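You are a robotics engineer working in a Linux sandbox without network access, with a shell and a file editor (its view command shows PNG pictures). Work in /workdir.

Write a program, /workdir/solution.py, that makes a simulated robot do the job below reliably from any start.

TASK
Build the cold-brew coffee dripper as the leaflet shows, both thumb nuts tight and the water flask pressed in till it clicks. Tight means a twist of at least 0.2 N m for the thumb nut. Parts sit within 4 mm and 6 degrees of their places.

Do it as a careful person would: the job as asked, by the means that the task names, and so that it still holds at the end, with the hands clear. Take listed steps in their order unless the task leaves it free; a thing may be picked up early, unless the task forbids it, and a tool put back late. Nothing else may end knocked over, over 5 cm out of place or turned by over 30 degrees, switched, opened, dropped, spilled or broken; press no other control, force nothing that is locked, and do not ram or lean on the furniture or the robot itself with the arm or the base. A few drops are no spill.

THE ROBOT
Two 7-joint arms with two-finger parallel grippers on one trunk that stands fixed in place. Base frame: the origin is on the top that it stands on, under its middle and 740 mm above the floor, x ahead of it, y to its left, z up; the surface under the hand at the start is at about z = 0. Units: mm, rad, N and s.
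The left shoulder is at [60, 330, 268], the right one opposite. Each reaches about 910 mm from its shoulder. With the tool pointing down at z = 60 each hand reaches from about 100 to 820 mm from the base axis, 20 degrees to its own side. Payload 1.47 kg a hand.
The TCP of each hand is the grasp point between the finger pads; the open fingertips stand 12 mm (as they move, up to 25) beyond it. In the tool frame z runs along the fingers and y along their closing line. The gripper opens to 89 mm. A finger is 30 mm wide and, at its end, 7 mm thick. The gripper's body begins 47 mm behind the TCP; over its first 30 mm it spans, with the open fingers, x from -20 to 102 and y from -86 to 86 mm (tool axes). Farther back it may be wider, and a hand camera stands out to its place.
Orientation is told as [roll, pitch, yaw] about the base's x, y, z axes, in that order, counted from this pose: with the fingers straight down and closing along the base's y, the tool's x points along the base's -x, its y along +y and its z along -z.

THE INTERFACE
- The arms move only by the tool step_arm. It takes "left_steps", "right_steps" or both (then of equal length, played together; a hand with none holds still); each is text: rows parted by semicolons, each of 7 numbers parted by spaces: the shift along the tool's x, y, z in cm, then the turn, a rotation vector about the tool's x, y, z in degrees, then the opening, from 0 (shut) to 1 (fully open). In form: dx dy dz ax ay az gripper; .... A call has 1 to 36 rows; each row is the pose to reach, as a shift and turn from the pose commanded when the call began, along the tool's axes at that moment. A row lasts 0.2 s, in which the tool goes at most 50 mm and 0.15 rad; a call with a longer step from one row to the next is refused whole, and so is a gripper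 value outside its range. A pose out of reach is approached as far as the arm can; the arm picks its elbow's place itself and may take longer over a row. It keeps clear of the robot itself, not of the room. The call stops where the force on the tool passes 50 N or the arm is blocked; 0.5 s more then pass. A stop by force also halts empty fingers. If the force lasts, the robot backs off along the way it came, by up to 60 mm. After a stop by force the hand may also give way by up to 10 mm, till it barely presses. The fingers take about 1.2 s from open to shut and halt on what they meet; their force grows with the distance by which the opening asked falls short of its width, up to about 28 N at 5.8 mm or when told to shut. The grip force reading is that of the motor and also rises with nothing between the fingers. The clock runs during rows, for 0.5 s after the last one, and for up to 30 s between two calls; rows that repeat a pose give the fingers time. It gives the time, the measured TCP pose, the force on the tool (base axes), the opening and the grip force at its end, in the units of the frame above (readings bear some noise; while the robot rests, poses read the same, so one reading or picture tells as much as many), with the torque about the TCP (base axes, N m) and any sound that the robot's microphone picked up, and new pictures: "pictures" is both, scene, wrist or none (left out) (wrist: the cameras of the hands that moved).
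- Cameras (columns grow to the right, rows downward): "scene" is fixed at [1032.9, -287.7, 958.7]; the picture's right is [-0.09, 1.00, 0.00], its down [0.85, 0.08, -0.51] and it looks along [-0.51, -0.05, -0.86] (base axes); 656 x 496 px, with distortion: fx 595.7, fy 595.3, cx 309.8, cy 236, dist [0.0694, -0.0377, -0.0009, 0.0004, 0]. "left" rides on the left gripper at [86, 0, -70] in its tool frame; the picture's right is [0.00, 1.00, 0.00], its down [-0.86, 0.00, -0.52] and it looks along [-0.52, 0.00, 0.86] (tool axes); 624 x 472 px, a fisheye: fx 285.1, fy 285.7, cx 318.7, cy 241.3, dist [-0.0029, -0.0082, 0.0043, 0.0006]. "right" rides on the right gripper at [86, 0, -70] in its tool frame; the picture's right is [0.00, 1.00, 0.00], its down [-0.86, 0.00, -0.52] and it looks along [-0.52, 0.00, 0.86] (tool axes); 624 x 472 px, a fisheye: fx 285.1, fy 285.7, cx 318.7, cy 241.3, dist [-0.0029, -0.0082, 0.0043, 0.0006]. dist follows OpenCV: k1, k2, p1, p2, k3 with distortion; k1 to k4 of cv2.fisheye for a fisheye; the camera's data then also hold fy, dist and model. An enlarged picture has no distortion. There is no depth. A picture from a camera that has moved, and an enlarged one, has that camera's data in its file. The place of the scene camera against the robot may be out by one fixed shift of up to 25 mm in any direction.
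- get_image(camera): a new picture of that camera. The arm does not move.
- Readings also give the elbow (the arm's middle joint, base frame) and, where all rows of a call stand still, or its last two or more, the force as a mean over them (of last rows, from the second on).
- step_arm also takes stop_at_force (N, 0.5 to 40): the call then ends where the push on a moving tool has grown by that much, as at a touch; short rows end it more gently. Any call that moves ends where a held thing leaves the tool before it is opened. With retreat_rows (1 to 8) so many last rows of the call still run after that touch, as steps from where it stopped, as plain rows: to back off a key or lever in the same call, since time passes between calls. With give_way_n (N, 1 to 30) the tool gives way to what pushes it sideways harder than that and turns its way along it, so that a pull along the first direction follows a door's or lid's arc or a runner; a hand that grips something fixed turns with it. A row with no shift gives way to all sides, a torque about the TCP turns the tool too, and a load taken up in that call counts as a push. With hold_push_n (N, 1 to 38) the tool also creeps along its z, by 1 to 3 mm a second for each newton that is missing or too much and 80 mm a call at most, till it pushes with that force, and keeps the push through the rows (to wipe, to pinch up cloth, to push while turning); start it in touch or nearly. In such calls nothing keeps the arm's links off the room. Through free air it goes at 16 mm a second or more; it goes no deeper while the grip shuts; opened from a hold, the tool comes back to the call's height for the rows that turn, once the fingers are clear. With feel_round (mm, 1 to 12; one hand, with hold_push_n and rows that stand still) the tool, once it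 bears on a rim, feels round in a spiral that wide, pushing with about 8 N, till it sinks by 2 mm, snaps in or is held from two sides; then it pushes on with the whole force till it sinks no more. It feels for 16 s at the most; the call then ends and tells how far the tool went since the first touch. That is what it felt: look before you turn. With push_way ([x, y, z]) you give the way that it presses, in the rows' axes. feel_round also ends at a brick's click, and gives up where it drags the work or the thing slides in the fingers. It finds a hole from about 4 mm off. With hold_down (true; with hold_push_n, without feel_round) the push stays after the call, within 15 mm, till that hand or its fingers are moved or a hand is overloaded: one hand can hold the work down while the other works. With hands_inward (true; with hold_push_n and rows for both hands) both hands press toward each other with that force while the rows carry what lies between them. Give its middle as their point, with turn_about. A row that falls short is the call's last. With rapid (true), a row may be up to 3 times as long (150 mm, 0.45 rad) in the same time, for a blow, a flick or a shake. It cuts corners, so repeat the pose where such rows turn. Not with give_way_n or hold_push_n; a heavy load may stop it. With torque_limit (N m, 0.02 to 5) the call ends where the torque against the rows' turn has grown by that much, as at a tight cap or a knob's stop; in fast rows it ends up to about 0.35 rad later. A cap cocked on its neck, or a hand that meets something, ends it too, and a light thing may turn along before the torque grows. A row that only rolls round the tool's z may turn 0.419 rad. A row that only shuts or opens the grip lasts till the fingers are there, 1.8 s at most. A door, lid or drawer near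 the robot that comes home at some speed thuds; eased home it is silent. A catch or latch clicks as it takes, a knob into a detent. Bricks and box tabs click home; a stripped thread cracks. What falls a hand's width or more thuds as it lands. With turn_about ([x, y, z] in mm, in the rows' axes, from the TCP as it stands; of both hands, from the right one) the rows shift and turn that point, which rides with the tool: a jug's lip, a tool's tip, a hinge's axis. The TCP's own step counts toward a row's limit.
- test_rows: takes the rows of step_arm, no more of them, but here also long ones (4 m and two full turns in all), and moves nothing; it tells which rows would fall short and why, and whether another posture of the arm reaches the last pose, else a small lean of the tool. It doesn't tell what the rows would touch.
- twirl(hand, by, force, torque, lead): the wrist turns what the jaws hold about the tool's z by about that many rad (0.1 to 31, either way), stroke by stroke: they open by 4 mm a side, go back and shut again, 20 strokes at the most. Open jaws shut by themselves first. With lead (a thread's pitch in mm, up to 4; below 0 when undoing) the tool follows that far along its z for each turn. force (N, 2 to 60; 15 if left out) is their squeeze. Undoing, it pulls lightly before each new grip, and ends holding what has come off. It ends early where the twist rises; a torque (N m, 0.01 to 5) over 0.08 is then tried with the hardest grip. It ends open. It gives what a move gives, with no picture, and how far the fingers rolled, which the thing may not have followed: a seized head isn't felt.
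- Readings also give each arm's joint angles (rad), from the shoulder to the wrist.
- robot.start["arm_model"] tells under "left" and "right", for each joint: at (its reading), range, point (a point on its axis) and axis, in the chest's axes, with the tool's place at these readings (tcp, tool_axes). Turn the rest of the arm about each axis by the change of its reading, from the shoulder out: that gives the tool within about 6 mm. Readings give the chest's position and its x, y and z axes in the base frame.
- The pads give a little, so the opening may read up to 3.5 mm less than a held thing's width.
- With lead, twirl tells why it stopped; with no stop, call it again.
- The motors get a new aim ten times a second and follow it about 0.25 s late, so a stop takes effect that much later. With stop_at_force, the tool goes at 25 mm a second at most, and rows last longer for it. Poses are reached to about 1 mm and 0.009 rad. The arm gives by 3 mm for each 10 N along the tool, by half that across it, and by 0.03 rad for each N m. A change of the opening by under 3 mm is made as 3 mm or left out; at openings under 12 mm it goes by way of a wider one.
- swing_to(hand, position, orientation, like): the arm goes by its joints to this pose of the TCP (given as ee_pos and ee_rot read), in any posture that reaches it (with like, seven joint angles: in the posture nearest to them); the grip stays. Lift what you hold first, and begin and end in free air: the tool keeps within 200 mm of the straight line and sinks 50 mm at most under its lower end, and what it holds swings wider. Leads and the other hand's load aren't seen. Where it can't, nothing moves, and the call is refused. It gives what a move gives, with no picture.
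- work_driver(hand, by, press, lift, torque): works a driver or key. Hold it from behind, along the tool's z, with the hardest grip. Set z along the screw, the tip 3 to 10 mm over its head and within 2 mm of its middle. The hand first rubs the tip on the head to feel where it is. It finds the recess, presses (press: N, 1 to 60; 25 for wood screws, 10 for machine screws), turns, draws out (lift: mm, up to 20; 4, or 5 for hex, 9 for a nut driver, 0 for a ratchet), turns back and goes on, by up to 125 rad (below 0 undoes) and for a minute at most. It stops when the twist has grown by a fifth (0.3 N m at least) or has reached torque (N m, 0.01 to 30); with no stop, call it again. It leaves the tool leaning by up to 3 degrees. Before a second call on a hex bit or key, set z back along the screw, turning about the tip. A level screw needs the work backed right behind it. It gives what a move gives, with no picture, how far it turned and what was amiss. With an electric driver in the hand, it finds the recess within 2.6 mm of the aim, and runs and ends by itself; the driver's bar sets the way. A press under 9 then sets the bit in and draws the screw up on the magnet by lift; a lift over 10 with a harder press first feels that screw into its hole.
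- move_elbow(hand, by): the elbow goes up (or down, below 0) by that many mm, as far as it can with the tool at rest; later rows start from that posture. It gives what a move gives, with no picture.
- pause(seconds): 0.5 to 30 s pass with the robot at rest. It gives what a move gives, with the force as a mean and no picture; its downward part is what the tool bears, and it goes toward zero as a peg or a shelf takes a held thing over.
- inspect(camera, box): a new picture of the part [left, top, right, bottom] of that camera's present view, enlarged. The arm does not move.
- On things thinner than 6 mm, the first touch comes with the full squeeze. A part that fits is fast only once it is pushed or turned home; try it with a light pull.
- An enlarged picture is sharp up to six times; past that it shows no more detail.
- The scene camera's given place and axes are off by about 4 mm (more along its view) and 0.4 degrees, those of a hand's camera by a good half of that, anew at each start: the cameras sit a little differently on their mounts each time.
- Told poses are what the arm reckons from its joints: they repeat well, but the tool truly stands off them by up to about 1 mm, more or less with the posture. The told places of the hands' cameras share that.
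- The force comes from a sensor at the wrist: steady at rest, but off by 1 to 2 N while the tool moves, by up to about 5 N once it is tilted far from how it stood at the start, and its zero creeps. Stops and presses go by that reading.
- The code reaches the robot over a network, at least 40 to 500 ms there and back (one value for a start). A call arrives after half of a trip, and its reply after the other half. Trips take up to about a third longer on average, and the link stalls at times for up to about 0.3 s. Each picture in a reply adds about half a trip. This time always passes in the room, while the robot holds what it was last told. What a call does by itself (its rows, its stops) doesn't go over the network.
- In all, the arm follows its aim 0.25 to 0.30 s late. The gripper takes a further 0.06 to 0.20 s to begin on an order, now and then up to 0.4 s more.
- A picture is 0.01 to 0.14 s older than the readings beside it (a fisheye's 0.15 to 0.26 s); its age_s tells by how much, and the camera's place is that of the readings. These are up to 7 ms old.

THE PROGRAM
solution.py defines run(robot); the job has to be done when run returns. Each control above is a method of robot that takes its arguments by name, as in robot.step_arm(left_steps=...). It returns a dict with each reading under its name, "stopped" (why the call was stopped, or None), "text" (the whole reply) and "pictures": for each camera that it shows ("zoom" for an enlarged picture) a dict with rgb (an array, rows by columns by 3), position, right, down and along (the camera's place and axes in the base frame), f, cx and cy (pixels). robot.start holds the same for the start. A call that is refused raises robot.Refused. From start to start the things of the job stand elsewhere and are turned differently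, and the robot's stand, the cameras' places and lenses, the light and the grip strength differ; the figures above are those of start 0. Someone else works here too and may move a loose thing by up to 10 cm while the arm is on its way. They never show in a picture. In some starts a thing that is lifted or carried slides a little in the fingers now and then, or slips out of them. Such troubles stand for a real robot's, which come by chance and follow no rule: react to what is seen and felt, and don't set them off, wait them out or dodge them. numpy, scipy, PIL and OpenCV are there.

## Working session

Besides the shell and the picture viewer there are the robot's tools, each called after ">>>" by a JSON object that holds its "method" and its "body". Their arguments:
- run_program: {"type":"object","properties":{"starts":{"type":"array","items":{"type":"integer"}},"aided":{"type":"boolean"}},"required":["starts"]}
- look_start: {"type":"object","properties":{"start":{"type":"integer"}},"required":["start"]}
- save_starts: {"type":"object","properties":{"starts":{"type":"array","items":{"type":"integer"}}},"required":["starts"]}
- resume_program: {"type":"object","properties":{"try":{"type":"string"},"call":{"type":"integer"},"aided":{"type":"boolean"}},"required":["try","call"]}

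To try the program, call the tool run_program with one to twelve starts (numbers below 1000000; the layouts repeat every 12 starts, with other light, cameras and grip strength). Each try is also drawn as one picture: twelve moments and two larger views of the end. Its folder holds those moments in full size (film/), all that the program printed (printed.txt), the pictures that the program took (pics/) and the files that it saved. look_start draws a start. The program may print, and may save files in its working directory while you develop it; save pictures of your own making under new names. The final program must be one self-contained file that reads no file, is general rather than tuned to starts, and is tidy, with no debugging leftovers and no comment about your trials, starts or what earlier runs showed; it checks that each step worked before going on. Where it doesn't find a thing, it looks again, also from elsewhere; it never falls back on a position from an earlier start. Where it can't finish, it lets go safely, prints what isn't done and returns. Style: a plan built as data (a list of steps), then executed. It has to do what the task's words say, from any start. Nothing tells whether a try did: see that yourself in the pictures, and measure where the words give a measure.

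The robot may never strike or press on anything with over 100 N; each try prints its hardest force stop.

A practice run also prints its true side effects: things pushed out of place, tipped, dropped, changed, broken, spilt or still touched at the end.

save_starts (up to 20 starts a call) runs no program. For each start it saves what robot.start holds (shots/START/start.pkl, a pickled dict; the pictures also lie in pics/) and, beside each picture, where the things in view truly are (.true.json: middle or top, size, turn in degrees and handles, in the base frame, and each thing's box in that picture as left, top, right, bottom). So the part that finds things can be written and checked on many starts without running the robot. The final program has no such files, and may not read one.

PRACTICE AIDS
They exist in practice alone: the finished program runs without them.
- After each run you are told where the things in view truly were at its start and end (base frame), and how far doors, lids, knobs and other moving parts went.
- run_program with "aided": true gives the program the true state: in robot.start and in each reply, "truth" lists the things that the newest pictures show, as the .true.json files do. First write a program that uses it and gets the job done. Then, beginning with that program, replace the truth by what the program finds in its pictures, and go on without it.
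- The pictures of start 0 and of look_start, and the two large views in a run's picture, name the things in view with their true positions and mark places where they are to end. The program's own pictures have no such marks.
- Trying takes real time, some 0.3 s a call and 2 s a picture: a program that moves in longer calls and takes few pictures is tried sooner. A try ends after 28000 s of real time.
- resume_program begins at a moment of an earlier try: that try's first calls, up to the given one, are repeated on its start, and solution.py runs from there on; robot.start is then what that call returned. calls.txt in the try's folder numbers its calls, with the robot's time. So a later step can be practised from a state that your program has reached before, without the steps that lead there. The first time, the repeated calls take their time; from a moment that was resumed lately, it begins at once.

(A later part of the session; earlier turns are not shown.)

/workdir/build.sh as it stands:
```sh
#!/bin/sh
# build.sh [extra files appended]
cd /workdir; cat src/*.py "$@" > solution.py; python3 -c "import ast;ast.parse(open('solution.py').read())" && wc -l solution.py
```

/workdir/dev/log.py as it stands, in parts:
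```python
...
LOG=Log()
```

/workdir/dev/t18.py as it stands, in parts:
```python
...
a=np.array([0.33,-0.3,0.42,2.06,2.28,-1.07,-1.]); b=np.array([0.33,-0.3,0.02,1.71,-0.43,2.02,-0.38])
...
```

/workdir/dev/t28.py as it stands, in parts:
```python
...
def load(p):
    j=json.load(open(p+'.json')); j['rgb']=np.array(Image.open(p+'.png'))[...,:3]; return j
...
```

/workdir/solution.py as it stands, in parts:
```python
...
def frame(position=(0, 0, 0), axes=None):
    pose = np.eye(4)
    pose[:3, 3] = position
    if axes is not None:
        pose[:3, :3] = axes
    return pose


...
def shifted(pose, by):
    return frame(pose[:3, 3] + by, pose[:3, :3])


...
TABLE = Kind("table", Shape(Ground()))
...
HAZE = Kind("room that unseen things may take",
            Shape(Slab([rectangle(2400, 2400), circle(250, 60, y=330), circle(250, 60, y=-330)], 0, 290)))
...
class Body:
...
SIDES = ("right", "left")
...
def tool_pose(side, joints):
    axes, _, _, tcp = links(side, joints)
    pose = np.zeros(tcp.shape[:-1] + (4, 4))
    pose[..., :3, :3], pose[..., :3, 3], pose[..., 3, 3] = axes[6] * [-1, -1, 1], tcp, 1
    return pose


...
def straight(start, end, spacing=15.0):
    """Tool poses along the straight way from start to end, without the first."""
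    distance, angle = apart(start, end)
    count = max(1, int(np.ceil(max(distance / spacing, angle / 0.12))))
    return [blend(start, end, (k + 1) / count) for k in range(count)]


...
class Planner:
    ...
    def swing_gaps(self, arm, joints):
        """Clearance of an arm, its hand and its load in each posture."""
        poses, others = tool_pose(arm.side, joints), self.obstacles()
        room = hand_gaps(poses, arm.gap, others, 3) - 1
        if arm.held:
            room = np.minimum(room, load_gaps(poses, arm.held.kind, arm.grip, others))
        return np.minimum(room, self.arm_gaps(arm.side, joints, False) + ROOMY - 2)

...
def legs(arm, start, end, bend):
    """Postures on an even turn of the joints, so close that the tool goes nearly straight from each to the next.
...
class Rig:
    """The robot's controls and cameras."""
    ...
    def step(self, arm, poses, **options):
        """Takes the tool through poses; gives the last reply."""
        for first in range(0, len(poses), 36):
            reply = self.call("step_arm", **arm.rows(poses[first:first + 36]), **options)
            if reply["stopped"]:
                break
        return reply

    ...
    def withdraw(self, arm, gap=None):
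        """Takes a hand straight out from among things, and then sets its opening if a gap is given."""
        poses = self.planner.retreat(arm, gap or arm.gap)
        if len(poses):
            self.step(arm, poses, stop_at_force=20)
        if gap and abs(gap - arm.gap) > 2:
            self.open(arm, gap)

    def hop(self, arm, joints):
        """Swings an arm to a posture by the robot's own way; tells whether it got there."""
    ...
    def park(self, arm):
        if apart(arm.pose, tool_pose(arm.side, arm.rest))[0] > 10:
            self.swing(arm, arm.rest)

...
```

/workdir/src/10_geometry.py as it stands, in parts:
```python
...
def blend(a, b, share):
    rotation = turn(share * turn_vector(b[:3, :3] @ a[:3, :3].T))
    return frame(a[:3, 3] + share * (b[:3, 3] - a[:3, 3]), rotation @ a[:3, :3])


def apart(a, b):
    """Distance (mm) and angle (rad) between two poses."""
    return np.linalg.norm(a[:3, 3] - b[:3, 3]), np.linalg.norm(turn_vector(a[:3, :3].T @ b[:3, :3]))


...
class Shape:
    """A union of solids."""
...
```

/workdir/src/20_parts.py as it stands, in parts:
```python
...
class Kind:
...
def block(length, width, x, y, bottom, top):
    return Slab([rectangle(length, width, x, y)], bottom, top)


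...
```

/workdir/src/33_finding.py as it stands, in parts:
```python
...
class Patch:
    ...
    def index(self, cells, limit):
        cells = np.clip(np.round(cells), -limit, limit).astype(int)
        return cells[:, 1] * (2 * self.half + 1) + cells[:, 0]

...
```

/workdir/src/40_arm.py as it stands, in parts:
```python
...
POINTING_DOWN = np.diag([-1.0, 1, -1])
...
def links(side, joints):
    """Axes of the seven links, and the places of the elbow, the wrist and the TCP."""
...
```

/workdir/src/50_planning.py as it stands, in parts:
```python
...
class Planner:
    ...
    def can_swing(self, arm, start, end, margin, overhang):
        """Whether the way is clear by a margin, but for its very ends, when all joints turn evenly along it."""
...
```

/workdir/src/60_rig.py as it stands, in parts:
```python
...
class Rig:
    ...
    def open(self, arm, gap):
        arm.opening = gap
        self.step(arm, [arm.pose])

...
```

View /workdir/pics/m.png

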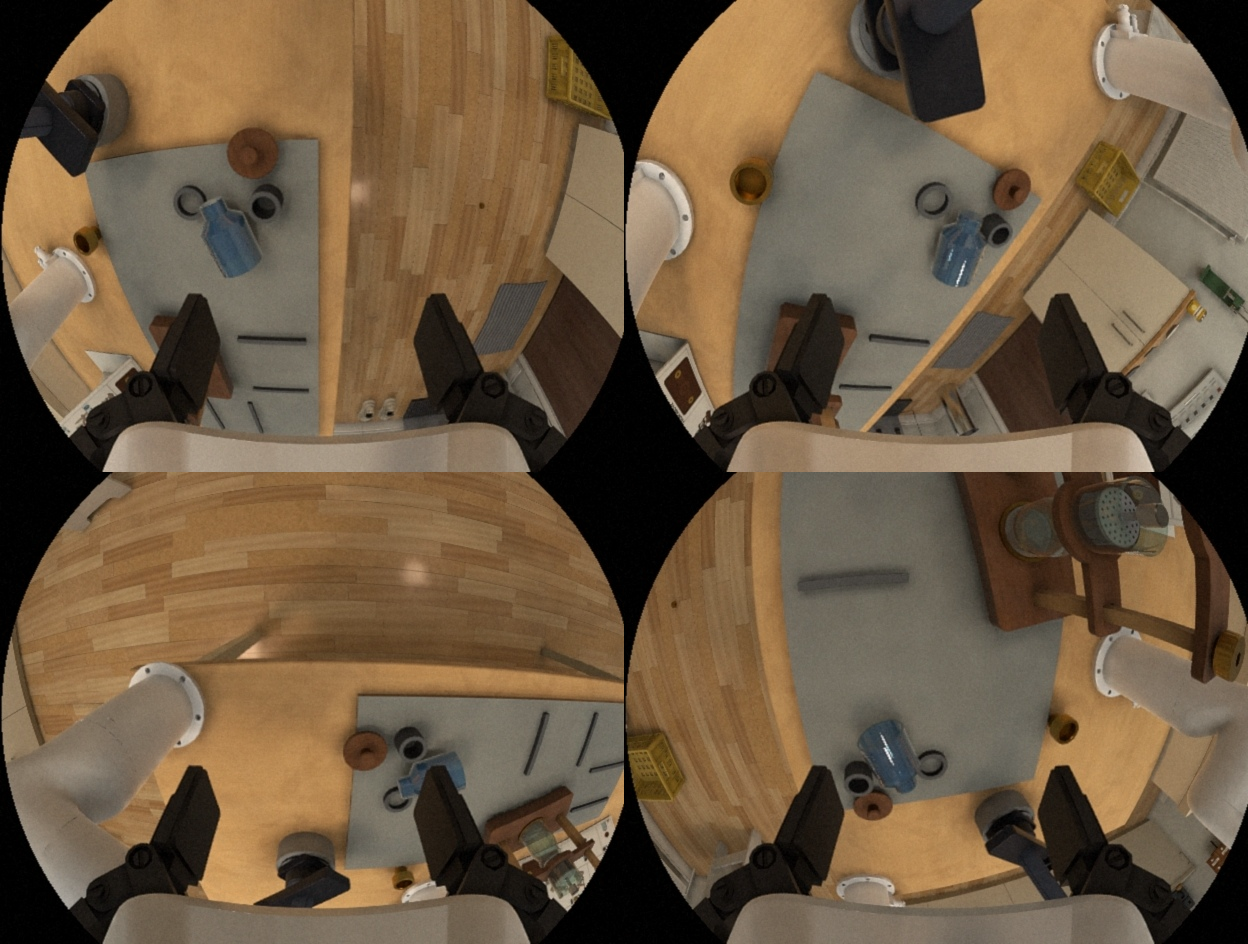

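```bash
cd /workdir/dev; cat > t65.py <<'E'
from fv import *
import re
rows=[]
for d in sorted(glob.glob('/workdir/runs/0[23]*_start*')):
    try: lines=open(d+'/log.txt').read().splitlines()
    except: continue
    for k,l in enumerate(lines):
        if l.startswith('POSTURE'):
            got,want=[np.array(x.split(),float) for x in re.findall(r'\[(.*?)\]',l)]
            side='left' if 'swing_to l' in lines[k-1] else 'right'
            if abs(want[1])<0.15: continue
            rows.append((d[14:],side,got,want))
seen=[]
for r,side,got,want in sorted(rows,key=lambda r:r[3][1]):
    if any(np.abs(want-s).max()<0.1 for s in seen): continue
    seen.append(want)
    _,e,w,t=links(side,want); _,e2,w2,t2=links(side,got)
    print(r,side[0],want,'elbow',e.round(),'wrist',w.round(),'tcp',t.round(),'-> elbow',e2.round(),'dev %.1f'%np.abs(got-want).max())
E
python3 t65.py | cut -c1-210; grep -h REFUSED ../runs/03[013]*/log.txt | cut -c1-260 | sort | uniq -c | sort -rn | head -20
```

```text
030_start100 r [ 1.73 -1.62 -0.27  2.84 -0.31  1.23 -1.8 ] elbow [ 121. -619.  304.] wrist [ 120. -320.  488.] tcp [ 109. -106.  344.] -> elbow [ -62. -593.  335.] dev 0.6
021_start42 r [ 1.47 -1.59 -0.2   2.87 -0.01  0.85 -0.05] elbow [  41. -623.  314.] wrist [ 105. -322.  483.] tcp [117. -73. 418.] -> elbow [ -94. -457.  489.] dev 2.3
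030_start103 r [ 1.21 -1.52 -0.58  2.66 -0.48  0.96 -1.26] elbow [ -16. -612.  327.] wrist [ 199. -397.  503.] tcp [ 326. -186.  425.] -> elbow [-123. -521.  404.] dev 0.7
033_start128 r [ 0.04 -1.52 -0.62  2.72  0.21  0.9   1.43] elbow [-229. -372.  326.] wrist [  65. -483.  483.] tcp [ 314. -423.  452.] -> elbow [-142. -192.  438.] dev 0.7
031_start110 r [ 1.24 -1.48 -0.49  2.17  0.6   0.72 -1.57] elbow [ -10. -610.  341.] wrist [ 186. -514.  616.] tcp [ 271. -312.  753.] -> elbow [-117. -377.  503.] dev 1.1
033_start128 r [ 1.46 -1.48 -0.07  2.74 -0.48  1.15 -1.22] elbow [  32. -616.  347.] wrist [  80. -317.  525.] tcp [ 186. -113.  407.] -> elbow [-142. -407.  472.] dev 2.2
031_start113 r [-0.82 -1.46  0.27  2.58  0.23  1.32  0.11] elbow [-125. -112.  351.] wrist [ 110. -266.  561.] tcp [ 270. -410.  417.] -> elbow [-210. -335.  394.] dev 0.8
033_start128 r [ 1.67 -1.45  0.23  2.39 -1.31 -0.1  -0.5 ] elbow [  76. -614.  354.] wrist [ -12. -392.  611.] tcp [-165. -233.  746.] -> elbow [  37. -609.  370.] dev 1.5
022_start35 r [ 0.53 -1.44  0.27  2.39 -0.01  1.42 -0.25] elbow [-192. -461.  356.] wrist [ -31. -277.  608.] tcp [ 179. -186.  488.] -> elbow [ -16. -472.  518.] dev 2.9
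027_start81 r [ 0.64 -1.44  0.23  2.44 -0.05  1.37 -0.26] elbow [-175. -490.  357.] wrist [ -16. -292.  600.] tcp [ 185. -182.  481.] -> elbow [ 112. -585.  413.] dev 1.1
033_start128 r [ 0.86 -1.42 -0.14  2.83  0.41  0.64 -1.11] elbow [-118. -548.  363.] wrist [ 113. -318.  493.] tcp [ 252. -103.  458.] -> elbow [-181. -468.  375.] dev 0.4
033_start128 r [ 1.65 -1.4  -0.18  2.54 -0.06  1.26 -1.57] elbow [  92. -608.  369.] wrist [ 116. -327.  578.] tcp [  94. -106.  447.] -> elbow [ -67. -442.  513.] dev 2.6
027_start49 r [ 1.55 -1.39 -0.11  2.54 -0.09  1.05 -0.34] elbow [  60. -609.  372.] wrist [  94. -329.  581.] tcp [111. -85. 496.] -> elbow [ -94. -425.  504.] dev 2.3
033_start128 r [-0.37 -1.38  0.49  2.59  0.33  0.9  -1.79] elbow [-191. -206.  369.] wrist [ 119. -202.  534.] tcp [ 360. -254.  459.] -> elbow [-142. -455.  448.] dev 1.1
029_start95 r [ 2.21 -1.35 -0.57  2.41 -0.21  1.28 -1.47] elbow [ 248. -535.  375.] wrist [ 222. -241.  566.] tcp [ 92. -58. 439.] -> elbow [  -8. -523.  484.] dev 1.0
022_start32 r [-0.25 -1.34  0.39  2.6   0.26  0.88 -1.74] elbow [-201. -243.  382.] wrist [ 111. -227.  543.] tcp [ 356. -257.  466.] -> elbow [ -91. -173.  471.] dev 2.9
022_start32 r [ 1.38 -1.29 -0.62  2.59  0.16  0.95  0.4 ] elbow [  39. -601.  390.] wrist [ 235. -336.  513.] tcp [248. -90. 437.] -> elbow [ -51. -536.  452.] dev 0.4
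021_start38 r [ 1.38 -1.28 -0.05  2.79 -0.18  0.59 -2.  ] elbow [  12. -591.  402.] wrist [  85. -262.  500.] tcp [147. -18. 442.] -> elbow [-156. -339.  473.] dev 1.9
022_start32 r [ 0.13 -1.28  0.07  1.88 -1.34 -0.23  0.66] elbow [-204. -361.  402.] wrist [ -79. -320.  728.] tcp [   0. -166.  920.] -> elbow [-116. -506.  431.] dev 0.7
030_start96 r [ 0.36 -1.24 -0.1   1.97 -0.05  1.43 -0.26] elbow [-182. -427.  413.] wrist [ -10. -399.  718.] tcp [ 225. -324.  643.] -> elbow [ 152. -158.  493.] dev 2.5
033_start128 r [ 2.09 -1.23  0.4   2.34 -1.39  0.67 -0.34] elbow [ 171. -566.  412.] wrist [ -61. -394.  611.] tcp [-157. -183.  725.] -> elbow [ 226. -505.  442.] dev 0.3
033_start128 r [ 1.19 -1.22  0.1   2.31 -1.93 -0.79  0.1 ] elbow [ -40. -567.  418.] wrist [  31. -307.  643.] tcp [-120. -101.  607.] -> elbow [  61. -575.  437.] dev 0.6
033_start128 r [ 1.87 -1.2   0.45  2.45 -1.25  0.5  -0.47] elbow [ 114. -581.  418.] wrist [ -88. -339.  574.] tcp [-180. -109.  644.] -> elbow [-120. -552.  352.] dev 1.4
022_start32 r [ 0.44 -1.12 -0.25  2.63 -0.24  0.54  0.49] elbow [-153. -445.  441.] wrist [ 174. -355.  533.] tcp [ 415. -277.  483.] -> elbow [-172. -338.  455.] dev 0.7
022_start34 r [ 1.93 -1.08 -0.64  2.49  1.48 -0.16 -1.56] elbow [ 173. -542.  443.] wrist [ 218. -204.  528.] tcp [323.  28. 489.] -> elbow [  51. -513.  503.] dev 0.5
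022_start34 r [ 1.9  -1.08 -0.62  2.46  1.33 -0.02 -1.53] elbow [ 166. -546.  444.] wrist [ 221. -212.  540.] tcp [310.  30. 537.] -> elbow [  71. -523.  494.] dev 0.4
022_start34 r [ 1.87 -1.07 -0.61  2.43  1.18  0.11 -1.51] elbow [ 158. -547.  446.] wrist [ 226. -218.  549.] tcp [296.  30. 569.] -> elbow [  65. -523.  494.] dev 0.4
022_start32 r [ 2.48 -1.06 -0.12  2.12 -0.05  1.5  -1.49] elbow [ 245. -466.  457.] wrist [  65. -275.  690.] tcp [ -88. -148.  524.] -> elbow [  56. -433.  547.] dev 3.1
033_start128 r [ 2.1  -1.05  0.3   2.49 -1.35  0.52 -0.55] elbow [ 162. -536.  457.] wrist [ -70. -297.  568.] tcp [-190.  -70.  598.] -> elbow [ -70. -562.  402.] dev 1.4
031_start108 r [ 0.42 -0.98 -0.08  1.99 -0.06  1.59 -0.2 ] elbow [-134. -421.  475.] wrist [ 104. -345.  722.] tcp [ 284. -278.  549.] -> elbow [ -19. -288.  552.] dev 3.2
026_start47 r [ 0.16 -0.93  0.03  1.97  0.01  1.56  1.49] elbow [-141. -361.  485.] wrist [ 110. -310.  725.] tcp [ 300. -277.  553.] -> elbow [  20. -395.  556.] dev 3.2
      3 REFUSED Refused: it found no way there; nothing moved [ 0.03 -1.31  0.05  2.57 -0.44  1.41  0.8 ] [-1.55 -1.52 -0.06  2.92  0.32  1.15  1.85]
      1 REFUSED Refused: it found no way there; nothing moved [-0.84 -0.69  0.55  3.02  0.64  1.54 -1.7 ] [-1.21 -1.58  0.02  2.87  0.64  1.56 -1.43]
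      1 REFUSED Refused: it found no way there; nothing moved [-0.59 -1.04 -0.05  2.88  0.3   1.46  1.83] [ 1.66 -0.89 -0.23  2.87 -0.44  1.62 -1.64]
      1 REFUSED Refused: it found no way there; nothing moved [ 2.32  0.41 -1.64  2.5   0.58  1.56 -0.04] [ 2.08 -0.02 -1.46  2.38  0.38  1.48 -0.12]
      1 REFUSED Refused: it found no way there; nothing moved [ 0.38 -1.1  -0.4   2.75 -0.16  1.58  0.22] [-1.11 -1.44 -0.45  2.78 -0.36  1.43 -0.03]
```

```bash
cd /workdir; cat > dev/probe_swing.py <<'E'

def run(robot):
    import pickle
    rig = Rig(robot, [Body(TABLE, frame())])
    P, arm = rig.planner, rig.arms["right"]
    P.shunned.append(Body(HAZE, frame()))
    data = []
    call = rig.call
    def rec(control, **a):
        q0 = arm.joints.copy()
        try:
            r = call(control, **a)
        except robot.Refused:
            if control == "swing_to" and a["hand"] == "right": data.append((q0, np.array(a["like"]), None, 0))
            raise
        if control == "swing_to" and a["hand"] == "right": data.append((q0, np.array(a["like"]), arm.joints.copy(), r["time"]))
        return r
    rig.call = rec
    for side in SIDES[::-1]: rig.withdraw(rig.arms[side])
    for side in SIDES[::-1]: rig.park(rig.arms[side])
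    P.shunned[-1] = Body(HAZE, frame(Z * 90))
    rng = np.random.default_rng(1)
    wants = np.array([[0.16,-0.93,0.03,1.97,0.01,1.56,1.49],[0.42,-0.98,-0.08,1.99,-0.06,1.59,-0.2],[0.36,-1.24,-0.1,1.97,-0.05,1.43,-0.26],
        [0.53,-1.44,0.27,2.39,-0.01,1.42,-0.25],[0.44,-1.12,-0.25,2.63,-0.24,0.54,0.49],[0.04,-1.52,-0.62,2.72,0.21,0.9,1.43],[-0.25,-1.34,0.39,2.6,0.26,0.88,-1.74],
        [1.55,-1.39,-0.11,2.54,-0.09,1.05,-0.34],[1.24,-1.48,-0.49,2.17,0.6,0.72,-1.57],[1.38,-1.28,-0.05,2.79,-0.18,0.59,-2.],[1.87,-1.07,-0.61,2.43,1.18,0.11,-1.51]])
    def go(q):
        try:
            if P.swing_gaps(arm, q[None])[0] < 15: return
            route = P.route(arm, q, True, 12)
            for start, end in zip([arm.joints, *route], route) if route else ():
                for j in legs(arm, start, end, 1):
                    if not rig.hop(arm, j): return
        except Setback as s:
            print(s); raise
    try:
        rig.step(arm, straight(arm.pose, shifted(arm.pose, 80 * Z)))
        for w in wants:
            for k in (3, 2, 1, 0):
                go(w + k * np.array([0, 0.15, 0, -0.2, 0, 0, 0]))
        for n in range(260):
            for _ in range(300):
                q = rng.uniform([-1, -1.7, -0.7, 1.6, -1, 0.4, -2.3], [2, -0.4, 0.7, 2.95, 1, 1.8, 2.3])
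                t = tool_pose("right", q)
                if t[2, 3] > 440 and t[0, 3] > 80 and P.swing_gaps(arm, q[None])[0] > 20: break
            go(q)
            if n % 2: go(q + rng.normal(0, 0.1, 7))
    finally:
        pickle.dump(data, open("swings.pkl", "wb"))
    print(len(data), sum(d[2] is None for d in data), sum(d[2] is not None and np.abs(d[1] - d[2]).max() > 0.3 for d in data))
E
./build.sh dev/log.py dev/probe_swing.py; tail -5 solution.py | cut -c1-100
```

```text
2661 solution.py
            go(q)
            if n % 2: go(q + rng.normal(0, 0.1, 7))
    finally:
        pickle.dump(data, open("swings.pkl", "wb"))
    print(len(data), sum(d[2] is None for d in data), sum(d[2] is not None and np.abs(d[1] - d[2]).m
```

>>> {"method": "run_program", "body": {"starts": [8], "aided": true}}

```text
start 8: the program ran to its end; ended at 1098 s after 426 calls; force stops 0; side effects: none; picture: runs/034_start8/film.png
truly, at the start (base frame, mm): stepped post middle [438.0, -184.0, 27.0], turned 53.0 degrees; stepped post middle [484.0, -138.0, 27.0], turned 53.0 degrees; small carafe middle [178.0, -286.0, 45.0], turned -22.0 degrees; wide shelf middle [509.0, -396.0, 24.0], turned -135.0 degrees; grounds glass middle [234.0, -169.0, 46.0], turned 165.0 degrees; drip sieve middle [130.0, 48.0, 27.0], turned 14.0 degrees; narrow shelf middle [587.0, -474.0, 24.0], turned -135.0 degrees; drip valve middle [83.0, -175.0, 23.0], turned 176.0 degrees; flask lid middle [212.0, 96.0, 26.0], turned 147.0 degrees; thumb nut middle [507.0, -81.0, 11.0], turned 122.0 degrees; thumb nut middle [767.0, -332.0, 8.0], turned 25.0 degrees; water flask middle [250.0, 9.0, 40.0], turned -169.0 degrees; dripper parts board middle [396.0, -226.0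, 20.0], turned 135.0 degrees; dripper leaflet middle [368.0, -650.0, 133.0], turned 144.0 degrees; dripper plinth middle [354.0, -269.0, 30.0], turned 135.0 degrees
truly, at the end (base frame, mm): stepped post middle [438.0, -184.0, 27.0], turned 53.0 degrees; stepped post middle [484.0, -138.0, 27.0], turned 53.0 degrees; small carafe middle [178.0, -286.0, 45.0], turned -22.0 degrees; wide shelf middle [509.0, -396.0, 24.0], turned -135.0 degrees; grounds glass middle [234.0, -169.0, 46.0], turned 165.0 degrees; drip sieve middle [130.0, 48.0, 27.0], turned 14.0 degrees; narrow shelf middle [587.0, -474.0, 24.0], turned -135.0 degrees; drip valve middle [83.0, -175.0, 23.0], turned 176.0 degrees; flask lid middle [212.0, 96.0, 26.0], turned 147.0 degrees; thumb nut middle [507.0, -81.0, 11.0], turned 122.0 degrees; thumb nut middle [767.0, -332.0, 8.0], turned 25.0 degrees; water flask middle [250.0, 9.0, 40.0], turned -169.0 degrees
423 0 6
```

```bash
cd /workdir/dev; cat > t66.py <<'E'
from fv import *
D=L(sys.argv[1]+'/swings.pkl')
def feats(a,b):
    path=np.linspace(a,b,25); poses=tool_pose('right',path); p=poses[:,:3,3]
    d=p[-1]-p[0]; t=np.clip((p-p[0])@d/(d@d+1e-9),0,1); seg=np.linalg.norm(p-p[0]-t[:,None]*d,axis=1).max()
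    ang=max(apart(x,blend(poses[0],poses[-1],k/24))[1] for k,x in enumerate(poses))
    _,e,w,_=links('right',path)
    return 'len %4.0f seg %3.0f sink %3.0f rise %3.0f ang %.2f maxdq %.2f'%(np.linalg.norm(d),seg,min(p[0,2],p[-1,2])-p[:,2].min(),p[:,2].max()-max(p[0,2],p[-1,2]),ang,np.abs(a-b).max())
dev=np.array([np.abs(d[1]-d[2]).max() for d in D if d[2] is not None])
print(np.percentile(dev,[50,75,90,95,98]))
for k,(a,w,g,t) in enumerate(D):
    if g is not None and np.abs(w-g).max()>0.05 or k<48 and len(sys.argv)>2:
        print(k,a,w,'dev %.2f'%np.abs(w-g).max(),feats(a,w),'\n      got',g,feats(a,g))
E
python3 t66.py ../runs/034_start8 | cut -c1-230 | head -70
```

```text
[0.018 0.032 0.055 0.068 0.081]
14 [-0.511 -0.436  0.017  1.754  0.244  1.489  0.524] [ 1.16  -0.614 -0.305  1.891  0.279  1.527  2.133] dev 0.08 len  450 seg  77 sink   0 rise   2 ang 0.18 maxdq 1.67 
      got [ 1.082 -0.602 -0.262  1.888  0.312  1.538  2.1  ] len  450 seg  77 sink   0 rise   1 ang 0.18 maxdq 1.59
15 [ 1.082 -0.602 -0.262  1.888  0.312  1.538  2.1  ] [ 1.185 -0.491 -0.335  1.809  0.354  1.552  2.222] dev 0.07 len   31 seg   1 sink   0 rise   0 ang 0.00 maxdq 0.12 
      got [ 1.258 -0.503 -0.375  1.81   0.318  1.543  2.25 ] len   31 seg   1 sink   0 rise   0 ang 0.00 maxdq 0.18
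25 [-0.775 -0.504  0.367  1.812 -0.456  0.876 -0.792] [ 1.011 -0.799 -0.471  1.632 -0.869  1.75   0.67 ] dev 0.07 len  109 seg  74 sink   0 rise  35 ang 0.22 maxdq 1.79 
      got [ 0.937 -0.775 -0.464  1.641 -0.82   1.709  0.646] len  109 seg  68 sink   0 rise  31 ang 0.21 maxdq 1.71
34 [ 0.009 -0.744 -0.124  1.916 -0.675  0.522 -2.012] [ 1.676 -0.524 -0.667  1.613 -0.346  1.704  1.34 ] dev 0.10 len  429 seg  88 sink   0 rise   0 ang 0.88 maxdq 3.35 
      got [ 1.573 -0.485 -0.625  1.618 -0.29   1.682  1.29 ] len  430 seg  91 sink   0 rise   0 ang 0.86 maxdq 3.30
43 [-0.143 -0.642 -0.552  2.155  0.578  0.702 -1.335] [ 1.024 -0.669 -0.628  2.115  0.238  0.429  2.066] dev 0.07 len  439 seg  54 sink   0 rise   0 ang 0.30 maxdq 3.40 
      got [ 0.983 -0.648 -0.6    2.11   0.304  0.44   2.021] len  440 seg  54 sink   0 rise   0 ang 0.30 maxdq 3.36
47 [ 0.822 -0.314  0.14   1.662 -0.843  1.192 -1.911] [ 0.688 -0.705 -0.684  1.876  0.197  1.207  1.492] dev 0.05 len  341 seg  27 sink   0 rise   0 ang 3.12 maxdq 3.40 
      got [ 0.637 -0.677 -0.668  1.873  0.244  1.216  1.456] len  342 seg  30 sink   0 rise   0 ang 3.12 maxdq 3.37
60 [-0.599 -0.592  0.518  1.927  0.183  0.853  1.   ] [ 0.526 -0.738  0.123  1.899 -0.06   1.709  2.121] dev 0.06 len  291 seg  46 sink   0 rise   0 ang 0.12 maxdq 1.13 
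      got [ 0.588 -0.74   0.096  1.904 -0.089  1.707  2.154] len  291 seg  47 sink   0 rise   0 ang 0.12 maxdq 1.19
70 [-0.136 -0.672  0.093  2.328 -0.709  0.436  2.176] [-0.205 -0.822  0.689  2.07   0.114  1.179 -1.551] dev 0.06 len  315 seg  27 sink   0 rise   7 ang 3.05 maxdq 3.73 
      got [-0.15  -0.796  0.667  2.077  0.065  1.169 -1.51 ] len  315 seg  27 sink   0 rise   5 ang 3.06 maxdq 3.69
84 [ 0.675 -0.705  0.     1.894 -0.789  1.239  1.408] [ 0.727 -0.77   0.148  1.933 -0.855  1.352  1.396] dev 0.06 len   70 seg   2 sink   0 rise   0 ang 0.00 maxdq 0.15 
      got [ 0.67  -0.777  0.168  1.936 -0.82   1.325  1.379] len   70 seg   1 sink   0 rise   0 ang 0.00 maxdq 0.17
89 [ 0.134 -0.77   0.518  1.635 -0.183  1.702  1.95 ] [-0.898 -0.847  0.644  2.323 -0.93   0.894  0.744] dev 0.65 len  411 seg  65 sink   0 rise   0 ang 0.34 maxdq 1.21 
      got [-0.246 -0.606  0.298  2.279 -1.286  1.302  0.93 ] len  411 seg  40 sink   0 rise   0 ang 0.26 maxdq 1.10
91 [-0.833 -0.82   0.731  2.279 -0.895  0.848  0.829] [ 1.96  -0.813 -0.304  1.908 -0.7    0.556  1.007] dev 0.07 len  618 seg 104 sink   0 rise   0 ang 0.42 maxdq 2.79 
      got [ 1.899 -0.801 -0.283  1.915 -0.627  0.534  0.962] len  617 seg 107 sink   0 rise   0 ang 0.40 maxdq 2.73
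94 [-0.614 -0.822 -0.168  2.447 -0.305  0.569 -2.269] [ 1.56  -0.815 -0.33   1.86  -0.779  0.785  0.42 ] dev 0.06 len  644 seg 135 sink   0 rise   0 ang 0.53 maxdq 2.69 
      got [ 1.496 -0.799 -0.311  1.862 -0.714  0.761  0.384] len  644 seg 136 sink   0 rise   0 ang 0.53 maxdq 2.65
101 [ 0.201 -0.749  0.435  1.604  0.192  1.632  1.651] [ 0.569 -0.638  0.322  1.865 -0.403  0.621  1.283] dev 1.64 len  167 seg  38 sink   0 rise   0 ang 0.06 maxdq 1.01 
      got [ 2.211 -0.698 -0.405  1.772 -1.51   1.354  1.754] len  167 seg 108 sink   0 rise   0 ang 0.10 maxdq 2.01
105 [ 0.73  -0.866 -0.168  1.833 -0.335  0.792 -2.253] [ 1.637 -0.542 -0.284  1.858 -0.156  1.109  0.971] dev 0.07 len  420 seg  63 sink   0 rise   0 ang 0.54 maxdq 3.22 
      got [ 1.562 -0.532 -0.239  1.859 -0.108  1.107  0.935] len  421 seg  62 sink   0 rise   0 ang 0.53 maxdq 3.19
106 [ 1.562 -0.532 -0.239  1.859 -0.108  1.107  0.935] [ 1.801 -0.605 -0.327  1.89  -0.005  1.105  0.894] dev 0.07 len   73 seg   1 sink   0 rise   0 ang 0.00 maxdq 0.24 
      got [ 1.73  -0.595 -0.288  1.895  0.044  1.1    0.859] len   74 seg   2 sink   0 rise   0 ang 0.00 maxdq 0.17
126 [ 0.853 -0.71  -0.307  1.922  0.124  0.529  0.374] [ 0.71  -0.645 -0.431  1.919 -0.158  0.807  1.525] dev 0.05 len  177 seg  10 sink   0 rise   0 ang 0.07 maxdq 1.15 
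      got [ 0.66  -0.632 -0.405  1.923 -0.11   0.799  1.491] len  178 seg  10 sink   0 rise   0 ang 0.07 maxdq 1.12
130 [ 0.391 -0.661 -0.147  1.93  -0.065  1.478 -0.29 ] [ 1.276 -0.633 -0.195  1.982  0.448  1.674  1.509] dev 0.06 len  371 seg  58 sink   3 rise   0 ang 0.26 maxdq 1.80 
      got [ 1.211 -0.627 -0.159  1.981  0.473  1.688  1.482] len  371 seg  57 sink   3 rise   0 ang 0.25 maxdq 1.77
133 [-0.819 -0.74   0.262  1.794  0.476  1.696  2.168] [-0.877 -0.709 -0.27   2.159  0.914  0.898 -1.394] dev 2.93 len  327 seg  48 sink   0 rise   8 ang 0.51 maxdq 3.56 
      got [-1.443 -0.169 -0.105  1.649 -1.925 -1.302  1.532] len  327 seg 257 sink   0 rise 250 ang 1.15 maxdq 3.00
146 [ 0.757 -0.82   0.087  2.199 -0.358  1.168 -1.813] [ 1.023 -0.716 -0.575  1.939 -0.352  0.928  1.181] dev 0.06 len  229 seg  21 sink   0 rise   0 ang 3.14 maxdq 2.99 
      got [ 0.967 -0.693 -0.553  1.941 -0.291  0.916  1.138] len  229 seg  19 sink   0 rise   0 ang 3.14 maxdq 2.95
149 [-0.307 -0.675  0.726  1.599 -0.382  1.578 -1.494] [-0.815 -0.436  0.089  1.961  0.607  0.477  2.04 ] dev 2.19 len  487 seg 111 sink  15 rise   0 ang 3.01 maxdq 3.53 
      got [ 1.126 -0.506 -1.045  1.229  2.253 -0.953 -0.152] len  487 seg 387 sink   0 rise 381 ang 3.11 maxdq 2.64
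152 [ 0.339 -0.649 -0.572  1.546  1.311  0.033 -1.056] [-0.14  -0.719 -0.483  1.779  0.423  1.185 -2.03 ] dev 0.06 len  255 seg  60 sink   0 rise   3 ang 0.19 maxdq 1.15 
      got [-0.202 -0.703 -0.464  1.784  0.475  1.197 -2.066] len  256 seg  59 sink   0 rise   3 ang 0.20 maxdq 1.16
159 [ 0.513 -0.611 -0.49   1.817  0.536  1.087  0.054] [ 1.888 -0.465 -0.413  1.883  0.815  0.595  1.201] dev 0.07 len  600 seg 114 sink   0 rise   1 ang 0.21 maxdq 1.38 
      got [ 1.82  -0.452 -0.367  1.88   0.859  0.613  1.178] len  600 seg 113 sink   0 rise   2 ang 0.21 maxdq 1.31
160 [ 1.82  -0.452 -0.367  1.88   0.859  0.613  1.178] [ 1.95  -0.438 -0.483  1.764  0.892  0.47   1.403] dev 0.07 len   84 seg   2 sink   0 rise   0 ang 0.01 maxdq 0.23 
      got [ 1.883 -0.419 -0.449  1.752  0.944  0.504  1.374] len   84 seg   2 sink   0 rise   0 ang 0.00 maxdq 0.20
161 [ 1.883 -0.419 -0.449  1.752  0.944  0.504  1.374] [ 0.565 -0.681 -0.369  2.293  0.092  0.61   1.674] dev 0.05 len  605 seg  97 sink   0 rise   0 ang 0.10 maxdq 1.32 
      got [ 0.52  -0.67  -0.339  2.293  0.143  0.613  1.637] len  607 seg  97 sink   0 rise   0 ang 0.10 maxdq 1.36
179 [-0.051 -0.593 -0.042  1.929 -0.119  1.058  0.682] [-0.954 -0.678  0.102  2.175 -0.899  0.484  1.676] dev 0.47 len  326 seg  35 sink   0 rise   0 ang 0.14 maxdq 0.99 
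      got [-0.482 -0.677 -0.155  2.133 -1.218  0.726  1.843] len  327 seg  32 sink   0 rise   0 ang 0.15 maxdq 1.16
181 [-0.871 -0.785  0.096  2.203 -0.897  0.408  1.693] [ 1.393 -0.691 -0.299  2.03  -0.376  0.95   1.072] dev 0.07 len  633 seg 143 sink   0 rise   0 ang 0.20 maxdq 2.26 
      got [ 1.321 -0.682 -0.258  2.04  -0.323  0.93   1.037] len  633 seg 144 sink   0 rise   0 ang 0.20 maxdq 2.19
195 [ 0.681 -0.529 -0.464  1.642 -0.632  1.075 -1.211] [-0.891 -0.488 -0.084  1.707 -0.189  1.455 -2.205] dev 0.05 len  406 seg  50 sink   0 rise   0 ang 0.14 maxdq 1.57 
      got [-0.838 -0.494 -0.113  1.712 -0.216  1.454 -2.185] len  406 seg  51 sink   0 rise   0 ang 0.14 maxdq 1.52
196 [-0.838 -0.494 -0.113  1.712 -0.216  1.454 -2.185] [-0.904 -0.592  0.121  1.628 -0.281  1.6   -2.153] dev 0.06 len  104 seg   3 sink   0 rise   0 ang 0.00 maxdq 0.23 
      got [-0.843 -0.588  0.094  1.628 -0.312  1.607 -2.122] len  103 seg   3 sink   0 rise   0 ang 0.01 maxdq 0.21
207 [ 1.143 -0.681 -0.45   1.915  0.408  1.014 -0.054] [-0.185 -0.721 -0.373  2.043 -0.874  1.769  1.857] dev 0.06 len  653 seg 169 sink  10 rise   0 ang 3.02 maxdq 1.91 
      got [-0.241 -0.705 -0.349  2.044 -0.85   1.744  1.831] len  653 seg 171 sink  10 rise   0 ang 3.01 maxdq 1.89
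217 [ 0.846 -0.798  0.077  2.     0.164  1.007 -0.325] [ 0.834 -0.525 -0.472  1.72  -0.149  1.027  1.031] dev 0.05 len  352 seg  29 sink   0 rise  13 ang 0.08 maxdq 1.36 
      got [ 0.78  -0.515 -0.445  1.724 -0.108  1.021  1.009] len  352 seg  30 sink   0 rise  12 ang 0.08 maxdq 1.33
220 [-0.469 -0.637  0.363  1.71   0.475  0.728  1.445] [ 1.379 -0.799 -0.193  2.096 -0.952  1.252 -0.383] dev 0.07 len  265 seg  14 sink   0 rise   0 ang 0.23 maxdq 1.85 
      got [ 1.312 -0.791 -0.166  2.1   -0.913  1.216 -0.408] len  265 seg  12 sink   0 rise   0 ang 0.22 maxdq 1.85
221 [ 1.312 -0.791 -0.166  2.1   -0.913  1.216 -0.408] [ 1.396 -0.893 -0.257  2.144 -0.92   1.369 -0.442] dev 0.07 len   64 seg   2 sink   0 rise   0 ang 0.00 maxdq 0.15 
      got [ 1.326 -0.888 -0.234  2.155 -0.883  1.325 -0.466] len   64 seg   1 sink   0 rise   0 ang 0.00 maxdq 0.11
225 [ 1.14  -0.696 -0.567  2.414  0.991  1.119 -2.119] [ 1.411 -0.568 -0.683  1.911  0.429  1.794  0.507] dev 0.07 len   94 seg  24 sink   0 rise   0 ang 0.31 maxdq 2.63 
      got [ 1.346 -0.545 -0.649  1.909  0.456  1.81   0.48 ] len   94 seg  22 sink   0 rise   0 ang 0.30 maxdq 2.60
226 [ 1.346 -0.545 -0.649  1.909  0.456  1.81   0.48 ] [ 1.404 -0.669 -0.665  1.717  0.49   1.811  0.634] dev 0.05 len  110 seg   4 sink   0 rise   0 ang 0.01 maxdq 0.19 
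      got [ 1.351 -0.641 -0.653  1.716  0.522  1.829  0.6  ] len  109 seg   4 sink   0 rise   0 ang 0.00 maxdq 0.19
237 [-0.302 -0.62   0.094  1.737  0.157  0.972 -0.157] [ 0.932 -0.862 -0.248  1.74  -0.313  1.166  1.48 ] dev 0.06 len  163 seg  10 sink   0 rise   5 ang 0.12 maxdq 1.64 
```

```bash
cd /workdir/dev; cat > t67.py <<'E'
from fv import *
D=L(sys.argv[1]+'/swings.pkl')
for k,(a,w,g,t) in enumerate(D):
    if g is None or np.abs(w-g).max()>0.2:
        _,e,wr,tc=links('right',w); P=tool_pose('right',w); _,e0,w0,t0=links('right',a)
        eul=Rotation.from_matrix(P[:3,:3]@POINTING_DOWN).as_euler('xyz')
        print(k,'from',a.round(2),'tcp',t0.round(),'\n   want',w.round(2),'elbow',e.round(),'wrist',wr.round(),'tcp',tc.round(),'z',P[:3,2].round(2),'eul',eul.round(2),'\n   got ',g if g is None else g.round(2),'dt %.1f'%(t-D[k-1][3]), 'next', D[k+1][1].round(2) if k+1<len(D) else '')
W=np.array([d[1] for d in D]); print(W.min(0),W.max(0))
E
python3 t67.py ../runs/034_start8 | cut -c1-230 | head -70
```

```text
89 from [ 0.13 -0.77  0.52  1.64 -0.18  1.7   1.95] tcp [ 251. -132.  610.] 
   want [-0.9  -0.85  0.64  2.32 -0.93  0.89  0.74] elbow [ -35. -160.  493.] wrist [ 290. -277.  558.] tcp [ 422. -497.  529.] z [ 0.23 -0.96 -0.14] eul [ 1.36  0.83 -3.06] 
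   got  [-0.25 -0.61  0.3   2.28 -1.29  1.3   0.93] dt 2.2 next [-0.85 -0.83  0.74  2.28 -0.88  0.84  0.81]
101 from [ 0.2  -0.75  0.44  1.6   0.19  1.63  1.65] tcp [218. -60. 613.] 
   want [ 0.57 -0.64  0.32  1.86 -0.4   0.62  1.28] elbow [ -62. -388.  533.] wrist [ 116. -143.  711.] tcp [311.  25. 722.] z [ 0.83  0.51 -0.21] eul [-1.26  0.85  2.36] 
   got  [ 2.21 -0.7  -0.4   1.77 -1.51  1.35  1.75] dt 4.0 next [ 0.64 -0.46  0.25  1.69  0.3   0.49  0.32]
133 from [-0.82 -0.74  0.26  1.79  0.48  1.7   2.17] tcp [ 367. -343.  552.] 
   want [-0.88 -0.71 -0.27  2.16  0.91  0.9  -1.39] elbow [ -48. -222.  523.] wrist [  90. -525.  634.] tcp [ 304. -662.  589.] z [ 0.92 -0.27 -0.3 ] eul [ 0.61  1.2  -2.79] 
   got  [-1.44 -0.17 -0.1   1.65 -1.92 -1.3   1.53] dt 4.3 next [-1.08 -0.45 -0.14  1.86 -0.72 -0.42  1.4 ]
149 from [-0.31 -0.68  0.73  1.6  -0.38  1.58 -1.49] tcp [ 360. -174.  624.] 
   want [-0.81 -0.44  0.09  1.96  0.61  0.48  2.04] elbow [  11. -271.  556.] wrist [ 265. -496.  648.] tcp [ 471. -648.  621.] z [ 0.84 -0.42 -0.35] eul [-0.91 -0.98  0.53] 
   got  [ 1.13 -0.51 -1.04  1.23  2.25 -0.95 -0.15] dt 4.4 next [ 0.79 -0.57 -0.66  1.31  2.29 -1.1  -0.15]
179 from [-0.05 -0.59 -0.04  1.93 -0.12  1.06  0.68] tcp [ 474. -394.  566.] 
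   want [-0.95 -0.68  0.1   2.18 -0.9   0.48  1.68] elbow [ -18. -210.  529.] wrist [ 202. -464.  630.] tcp [ 337. -684.  621.] z [ 0.29 -0.94 -0.2 ] eul [-1.26  0.86  0.54] 
   got  [-0.48 -0.68 -0.16  2.13 -1.22  0.73  1.84] dt 2.3 next [-0.87 -0.79  0.1   2.2  -0.91  0.41  1.71]
416 from [ 0.23 -0.74 -0.5   1.83 -0.83  1.37  2.2 ] tcp [ 329. -656.  573.] 
   want [-0.63 -0.67  0.29  2.11 -0.35  0.74 -1.24] elbow [ -47. -233.  528.] wrist [ 265. -345.  644.] tcp [ 470. -487.  576.] z [ 0.62 -0.61 -0.49] eul [ 1.04 -0.24 -2.21] 
   got  [-0.15 -0.62  0.    2.07 -0.73  0.88 -0.98] dt 4.5 next [-0.58 -0.58  0.44  2.2  -0.43  0.64 -1.19]
[-1.337 -0.893 -0.724  1.307 -1.154 -1.099 -2.298] [ 2.021 -0.301  0.735  2.482  2.286  1.876  2.25 ]
```

```bash
cd /workdir; python3 - <<'E'
import pickle,numpy as np
D=pickle.load(open('runs/034_start8/swings.pkl','rb'))
pairs=[(a.round(4).tolist(),w.round(4).tolist()) for a,w,g,t in D if np.abs(w-g).max()>0.2]
pairs.append(([1.737,-1.185,-0.257,2.922,-0.456,1.072,-1.178],[0.04,-1.52,-0.62,2.72,0.21,0.9,1.43]))
s=open('dev/probe_swing.py').read()
head=s[:s.index('    P.shunned[-1] =')]
body='''    P.shunned[-1] = Body(Kind("", Shape(block(1000, 1500, 700, 0, 0, 170), block(520, 420, 368, -650, 0, 330))), frame())
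    rng = np.random.default_rng(1)
    pairs = np.array(%r)
    def go(q):
        for _ in range(4):
            if np.abs(arm.joints - q).max() < 0.12: return True
            route = P.route(arm, q, True, 12)
            if not route: return False
            for start, end in zip([arm.joints, *route], route):
                if not all(rig.hop(arm, j) for j in legs(arm, start, end, 0.4)): break
        return False
    def trial(tag, a, w):
        if go(a) and P.can_swing(arm, arm.joints, w, 10, 1e9):
            t = LOG.t
            rig.hop(arm, w)
            print(tag, "%%.2f/%%.1f" %% (np.abs(arm.joints - w).max(), LOG.t - t), end="; ")
        else: print(tag, "-", end="; ")
    try:
        for a, w in pairs:
            trial("same", a, w); trial("same", a, w)
            for k in range(3): trial("jit", a, w + rng.normal(0, 0.02, 7))
            for s in (0.25, 0.5, 0.75): trial("from%%.2f" %% s, a + s * (w - a), w)
            for s in (0.25, 0.5, 0.75): trial("to%%.2f" %% s, a, a + s * (w - a))
            trial("rev", w, a)
            print()
    finally:
        pickle.dump(data, open("swings.pkl", "wb"))
''' % pairs
open('dev/probe_swing2.py','w').write(head+body)
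E
./build.sh dev/log.py dev/probe_swing2.py
```

```text
2659 solution.py
```

>>> {"method": "run_program", "body": {"starts": [8], "aided": true}}

```text
start 8: the program ran to its end; ended at 571 s after 221 calls; force stops 0; side effects: none; picture: runs/035_start8/film.png
truly, at the start (base frame, mm): stepped post middle [438.0, -184.0, 27.0], turned 53.0 degrees; stepped post middle [484.0, -138.0, 27.0], turned 53.0 degrees; small carafe middle [178.0, -286.0, 45.0], turned -22.0 degrees; wide shelf middle [509.0, -396.0, 24.0], turned -135.0 degrees; grounds glass middle [234.0, -169.0, 46.0], turned 165.0 degrees; drip sieve middle [130.0, 48.0, 27.0], turned 14.0 degrees; narrow shelf middle [587.0, -474.0, 24.0], turned -135.0 degrees; drip valve middle [83.0, -175.0, 23.0], turned 176.0 degrees; flask lid middle [212.0, 96.0, 26.0], turned 147.0 degrees; thumb nut middle [507.0, -81.0, 11.0], turned 122.0 degrees; thumb nut middle [767.0, -332.0, 8.0], turned 25.0 degrees; water flask middle [250.0, 9.0, 40.0], turned -169.0 degrees; dripper parts board middle [396.0, -226.0, 20.0], turned 135.0 degrees; dripper leaflet middle [368.0, -650.0, 133.0], turned 144.0 degrees; dripper plinth middle [354.0, -269.0, 30.0], turned 135.0 degrees
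truly, at the end (base frame, mm): stepped post middle [438.0, -184.0, 27.0], turned 53.0 degrees; stepped post middle [484.0, -138.0, 27.0], turned 53.0 degrees; small carafe middle [178.0, -286.0, 45.0], turned -22.0 degrees; wide shelf middle [509.0, -396.0, 24.0], turned -135.0 degrees; grounds glass middle [234.0, -169.0, 46.0], turned 165.0 degrees; drip sieve middle [130.0, 48.0, 27.0], turned 14.0 degrees; narrow shelf middle [587.0, -474.0, 24.0], turned -135.0 degrees; drip valve middle [83.0, -175.0, 23.0], turned 176.0 degrees; flask lid middle [212.0, 96.0, 26.0], turned 147.0 degrees; thumb nut middle [507.0, -81.0, 11.0], turned 122.0 degrees; thumb nut middle [767.0, -332.0, 8.0], turned 25.0 degrees; water flask middle [250.0, 9.0, 40.0], turned -169.0 degrees; dripper leaflet middle [368.0, -650.0, 133.0], turned 144.0 degrees
same 0.65/3.0; same 0.65/2.2; jit 0.64/3.0; jit 0.02/3.2; jit 0.66/2.3; from0.25 0.65/2.8; from0.50 0.01/1.7; from0.75 0.01/2.0; to0.25 0.02/2.2; to0.50 0.96/2.7; to0.75 1.08/3.0; rev 0.01/3.2; 
same 1.64/3.2; same 1.64/3.2; jit 0.01/2.1; jit 0.42/2.1; jit 1.60/3.3; from0.25 0.01/2.0; from0.50 0.01/1.6; from0.75 0.01/1.3; to0.25 0.01/2.0; to0.50 0.01/1.5; to0.75 0.01/1.8; rev 0.01/2.0; 
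same 2.94/4.3; same 2.94/4.3; jit 3.19/4.1; jit 2.92/4.6; jit 2.94/4.5; from0.25 2.94/4.1; from0.50 0.64/3.2; from0.75 0.01/2.1; to0.25 0.01/1.9; to0.50 0.04/3.0; to0.75 1.14/4.4; rev 0.01/4.9; 
same 2.16/4.2; same 2.17/5.5; jit 2.11/5.1; jit 1.39/4.5; jit 2.16/4.1; from0.25 2.16/3.7; from0.50 0.80/2.7; from0.75 0.01/2.7; to0.25 0.02/2.0; to0.50 0.01/3.1; to0.75 0.01/3.9; rev 0.03/5.1; 
same 0.47/2.3; same 0.47/3.1; jit 0.44/3.1; jit 1.04/2.5; jit 1.05/3.4; from0.25 0.02/2.6; from0.50 0.03/2.3; from0.75 0.01/1.2; to0.25 0.01/1.4; to0.50 0.02/2.3; to0.75 0.01/1.8; rev 0.03/2.9; 
same 0.48/4.7; same 0.48/4.5; jit 0.86/4.4; jit 0.49/4.5; jit 0.03/4.8; from0.25 0.03/3.8; from0.50 0.03/2.8; from0.75 0.04/1.9; to0.25 0.03/2.0; to0.50 0.02/2.9; to0.75 0.01/3.9; rev 0.01/4.8; 
same 0.72/3.7; same 0.72/3.6; jit 0.70/3.7; jit 0.73/3.7; jit 0.69/3.7; from0.25 0.72/3.2; from0.50 0.72/2.7; from0.75 0.72/2.3; to0.25 0.03/1.7; to0.50 0.04/2.4; to0.75 0.49/2.8; rev -;
```

```bash
cd /workdir; python3 - <<'E'
s=open('dev/probe_swing2.py').read()
head=s[:s.index('    pairs = ')]
body='''    def go(q, L):
        route = P.route(arm, q, True, 12)
        for start, end in zip([arm.joints, *route], route) if route else ():
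            for leg in legs(arm, start, end, 1):
                n = int(np.abs(leg - arm.joints).max() / L) + 1
                if not all(rig.hop(arm, j) for j in np.linspace(arm.joints, leg, n + 1)[1:]): return
    try:
        while len(data) < 1700:
            for _ in range(300):
                q = rng.uniform([-1.2, -1.7, -0.8, 1.3, -1.4, 0.3, -2.5], [2.3, 0.4, 0.8, 2.95, 1.4, 1.9, 2.5])
                t = tool_pose("right", q)
                if t[2, 3] > 330 and t[0, 3] > 60 and t[2, 2] < 0.3 and P.swing_gaps(arm, q[None])[0] > 20: break
            go(q, 0.7)
    finally:
        pickle.dump(data, open("swings.pkl", "wb"))
    print(len(data), sum(d[2] is None for d in data), sum(d[2] is not None and np.abs(d[1] - d[2]).max() > 0.2 for d in data))
'''
open('dev/probe_swing3.py','w').write(head+body)
E
./build.sh dev/log.py dev/probe_swing3.py
```

```text
2650 solution.py
```

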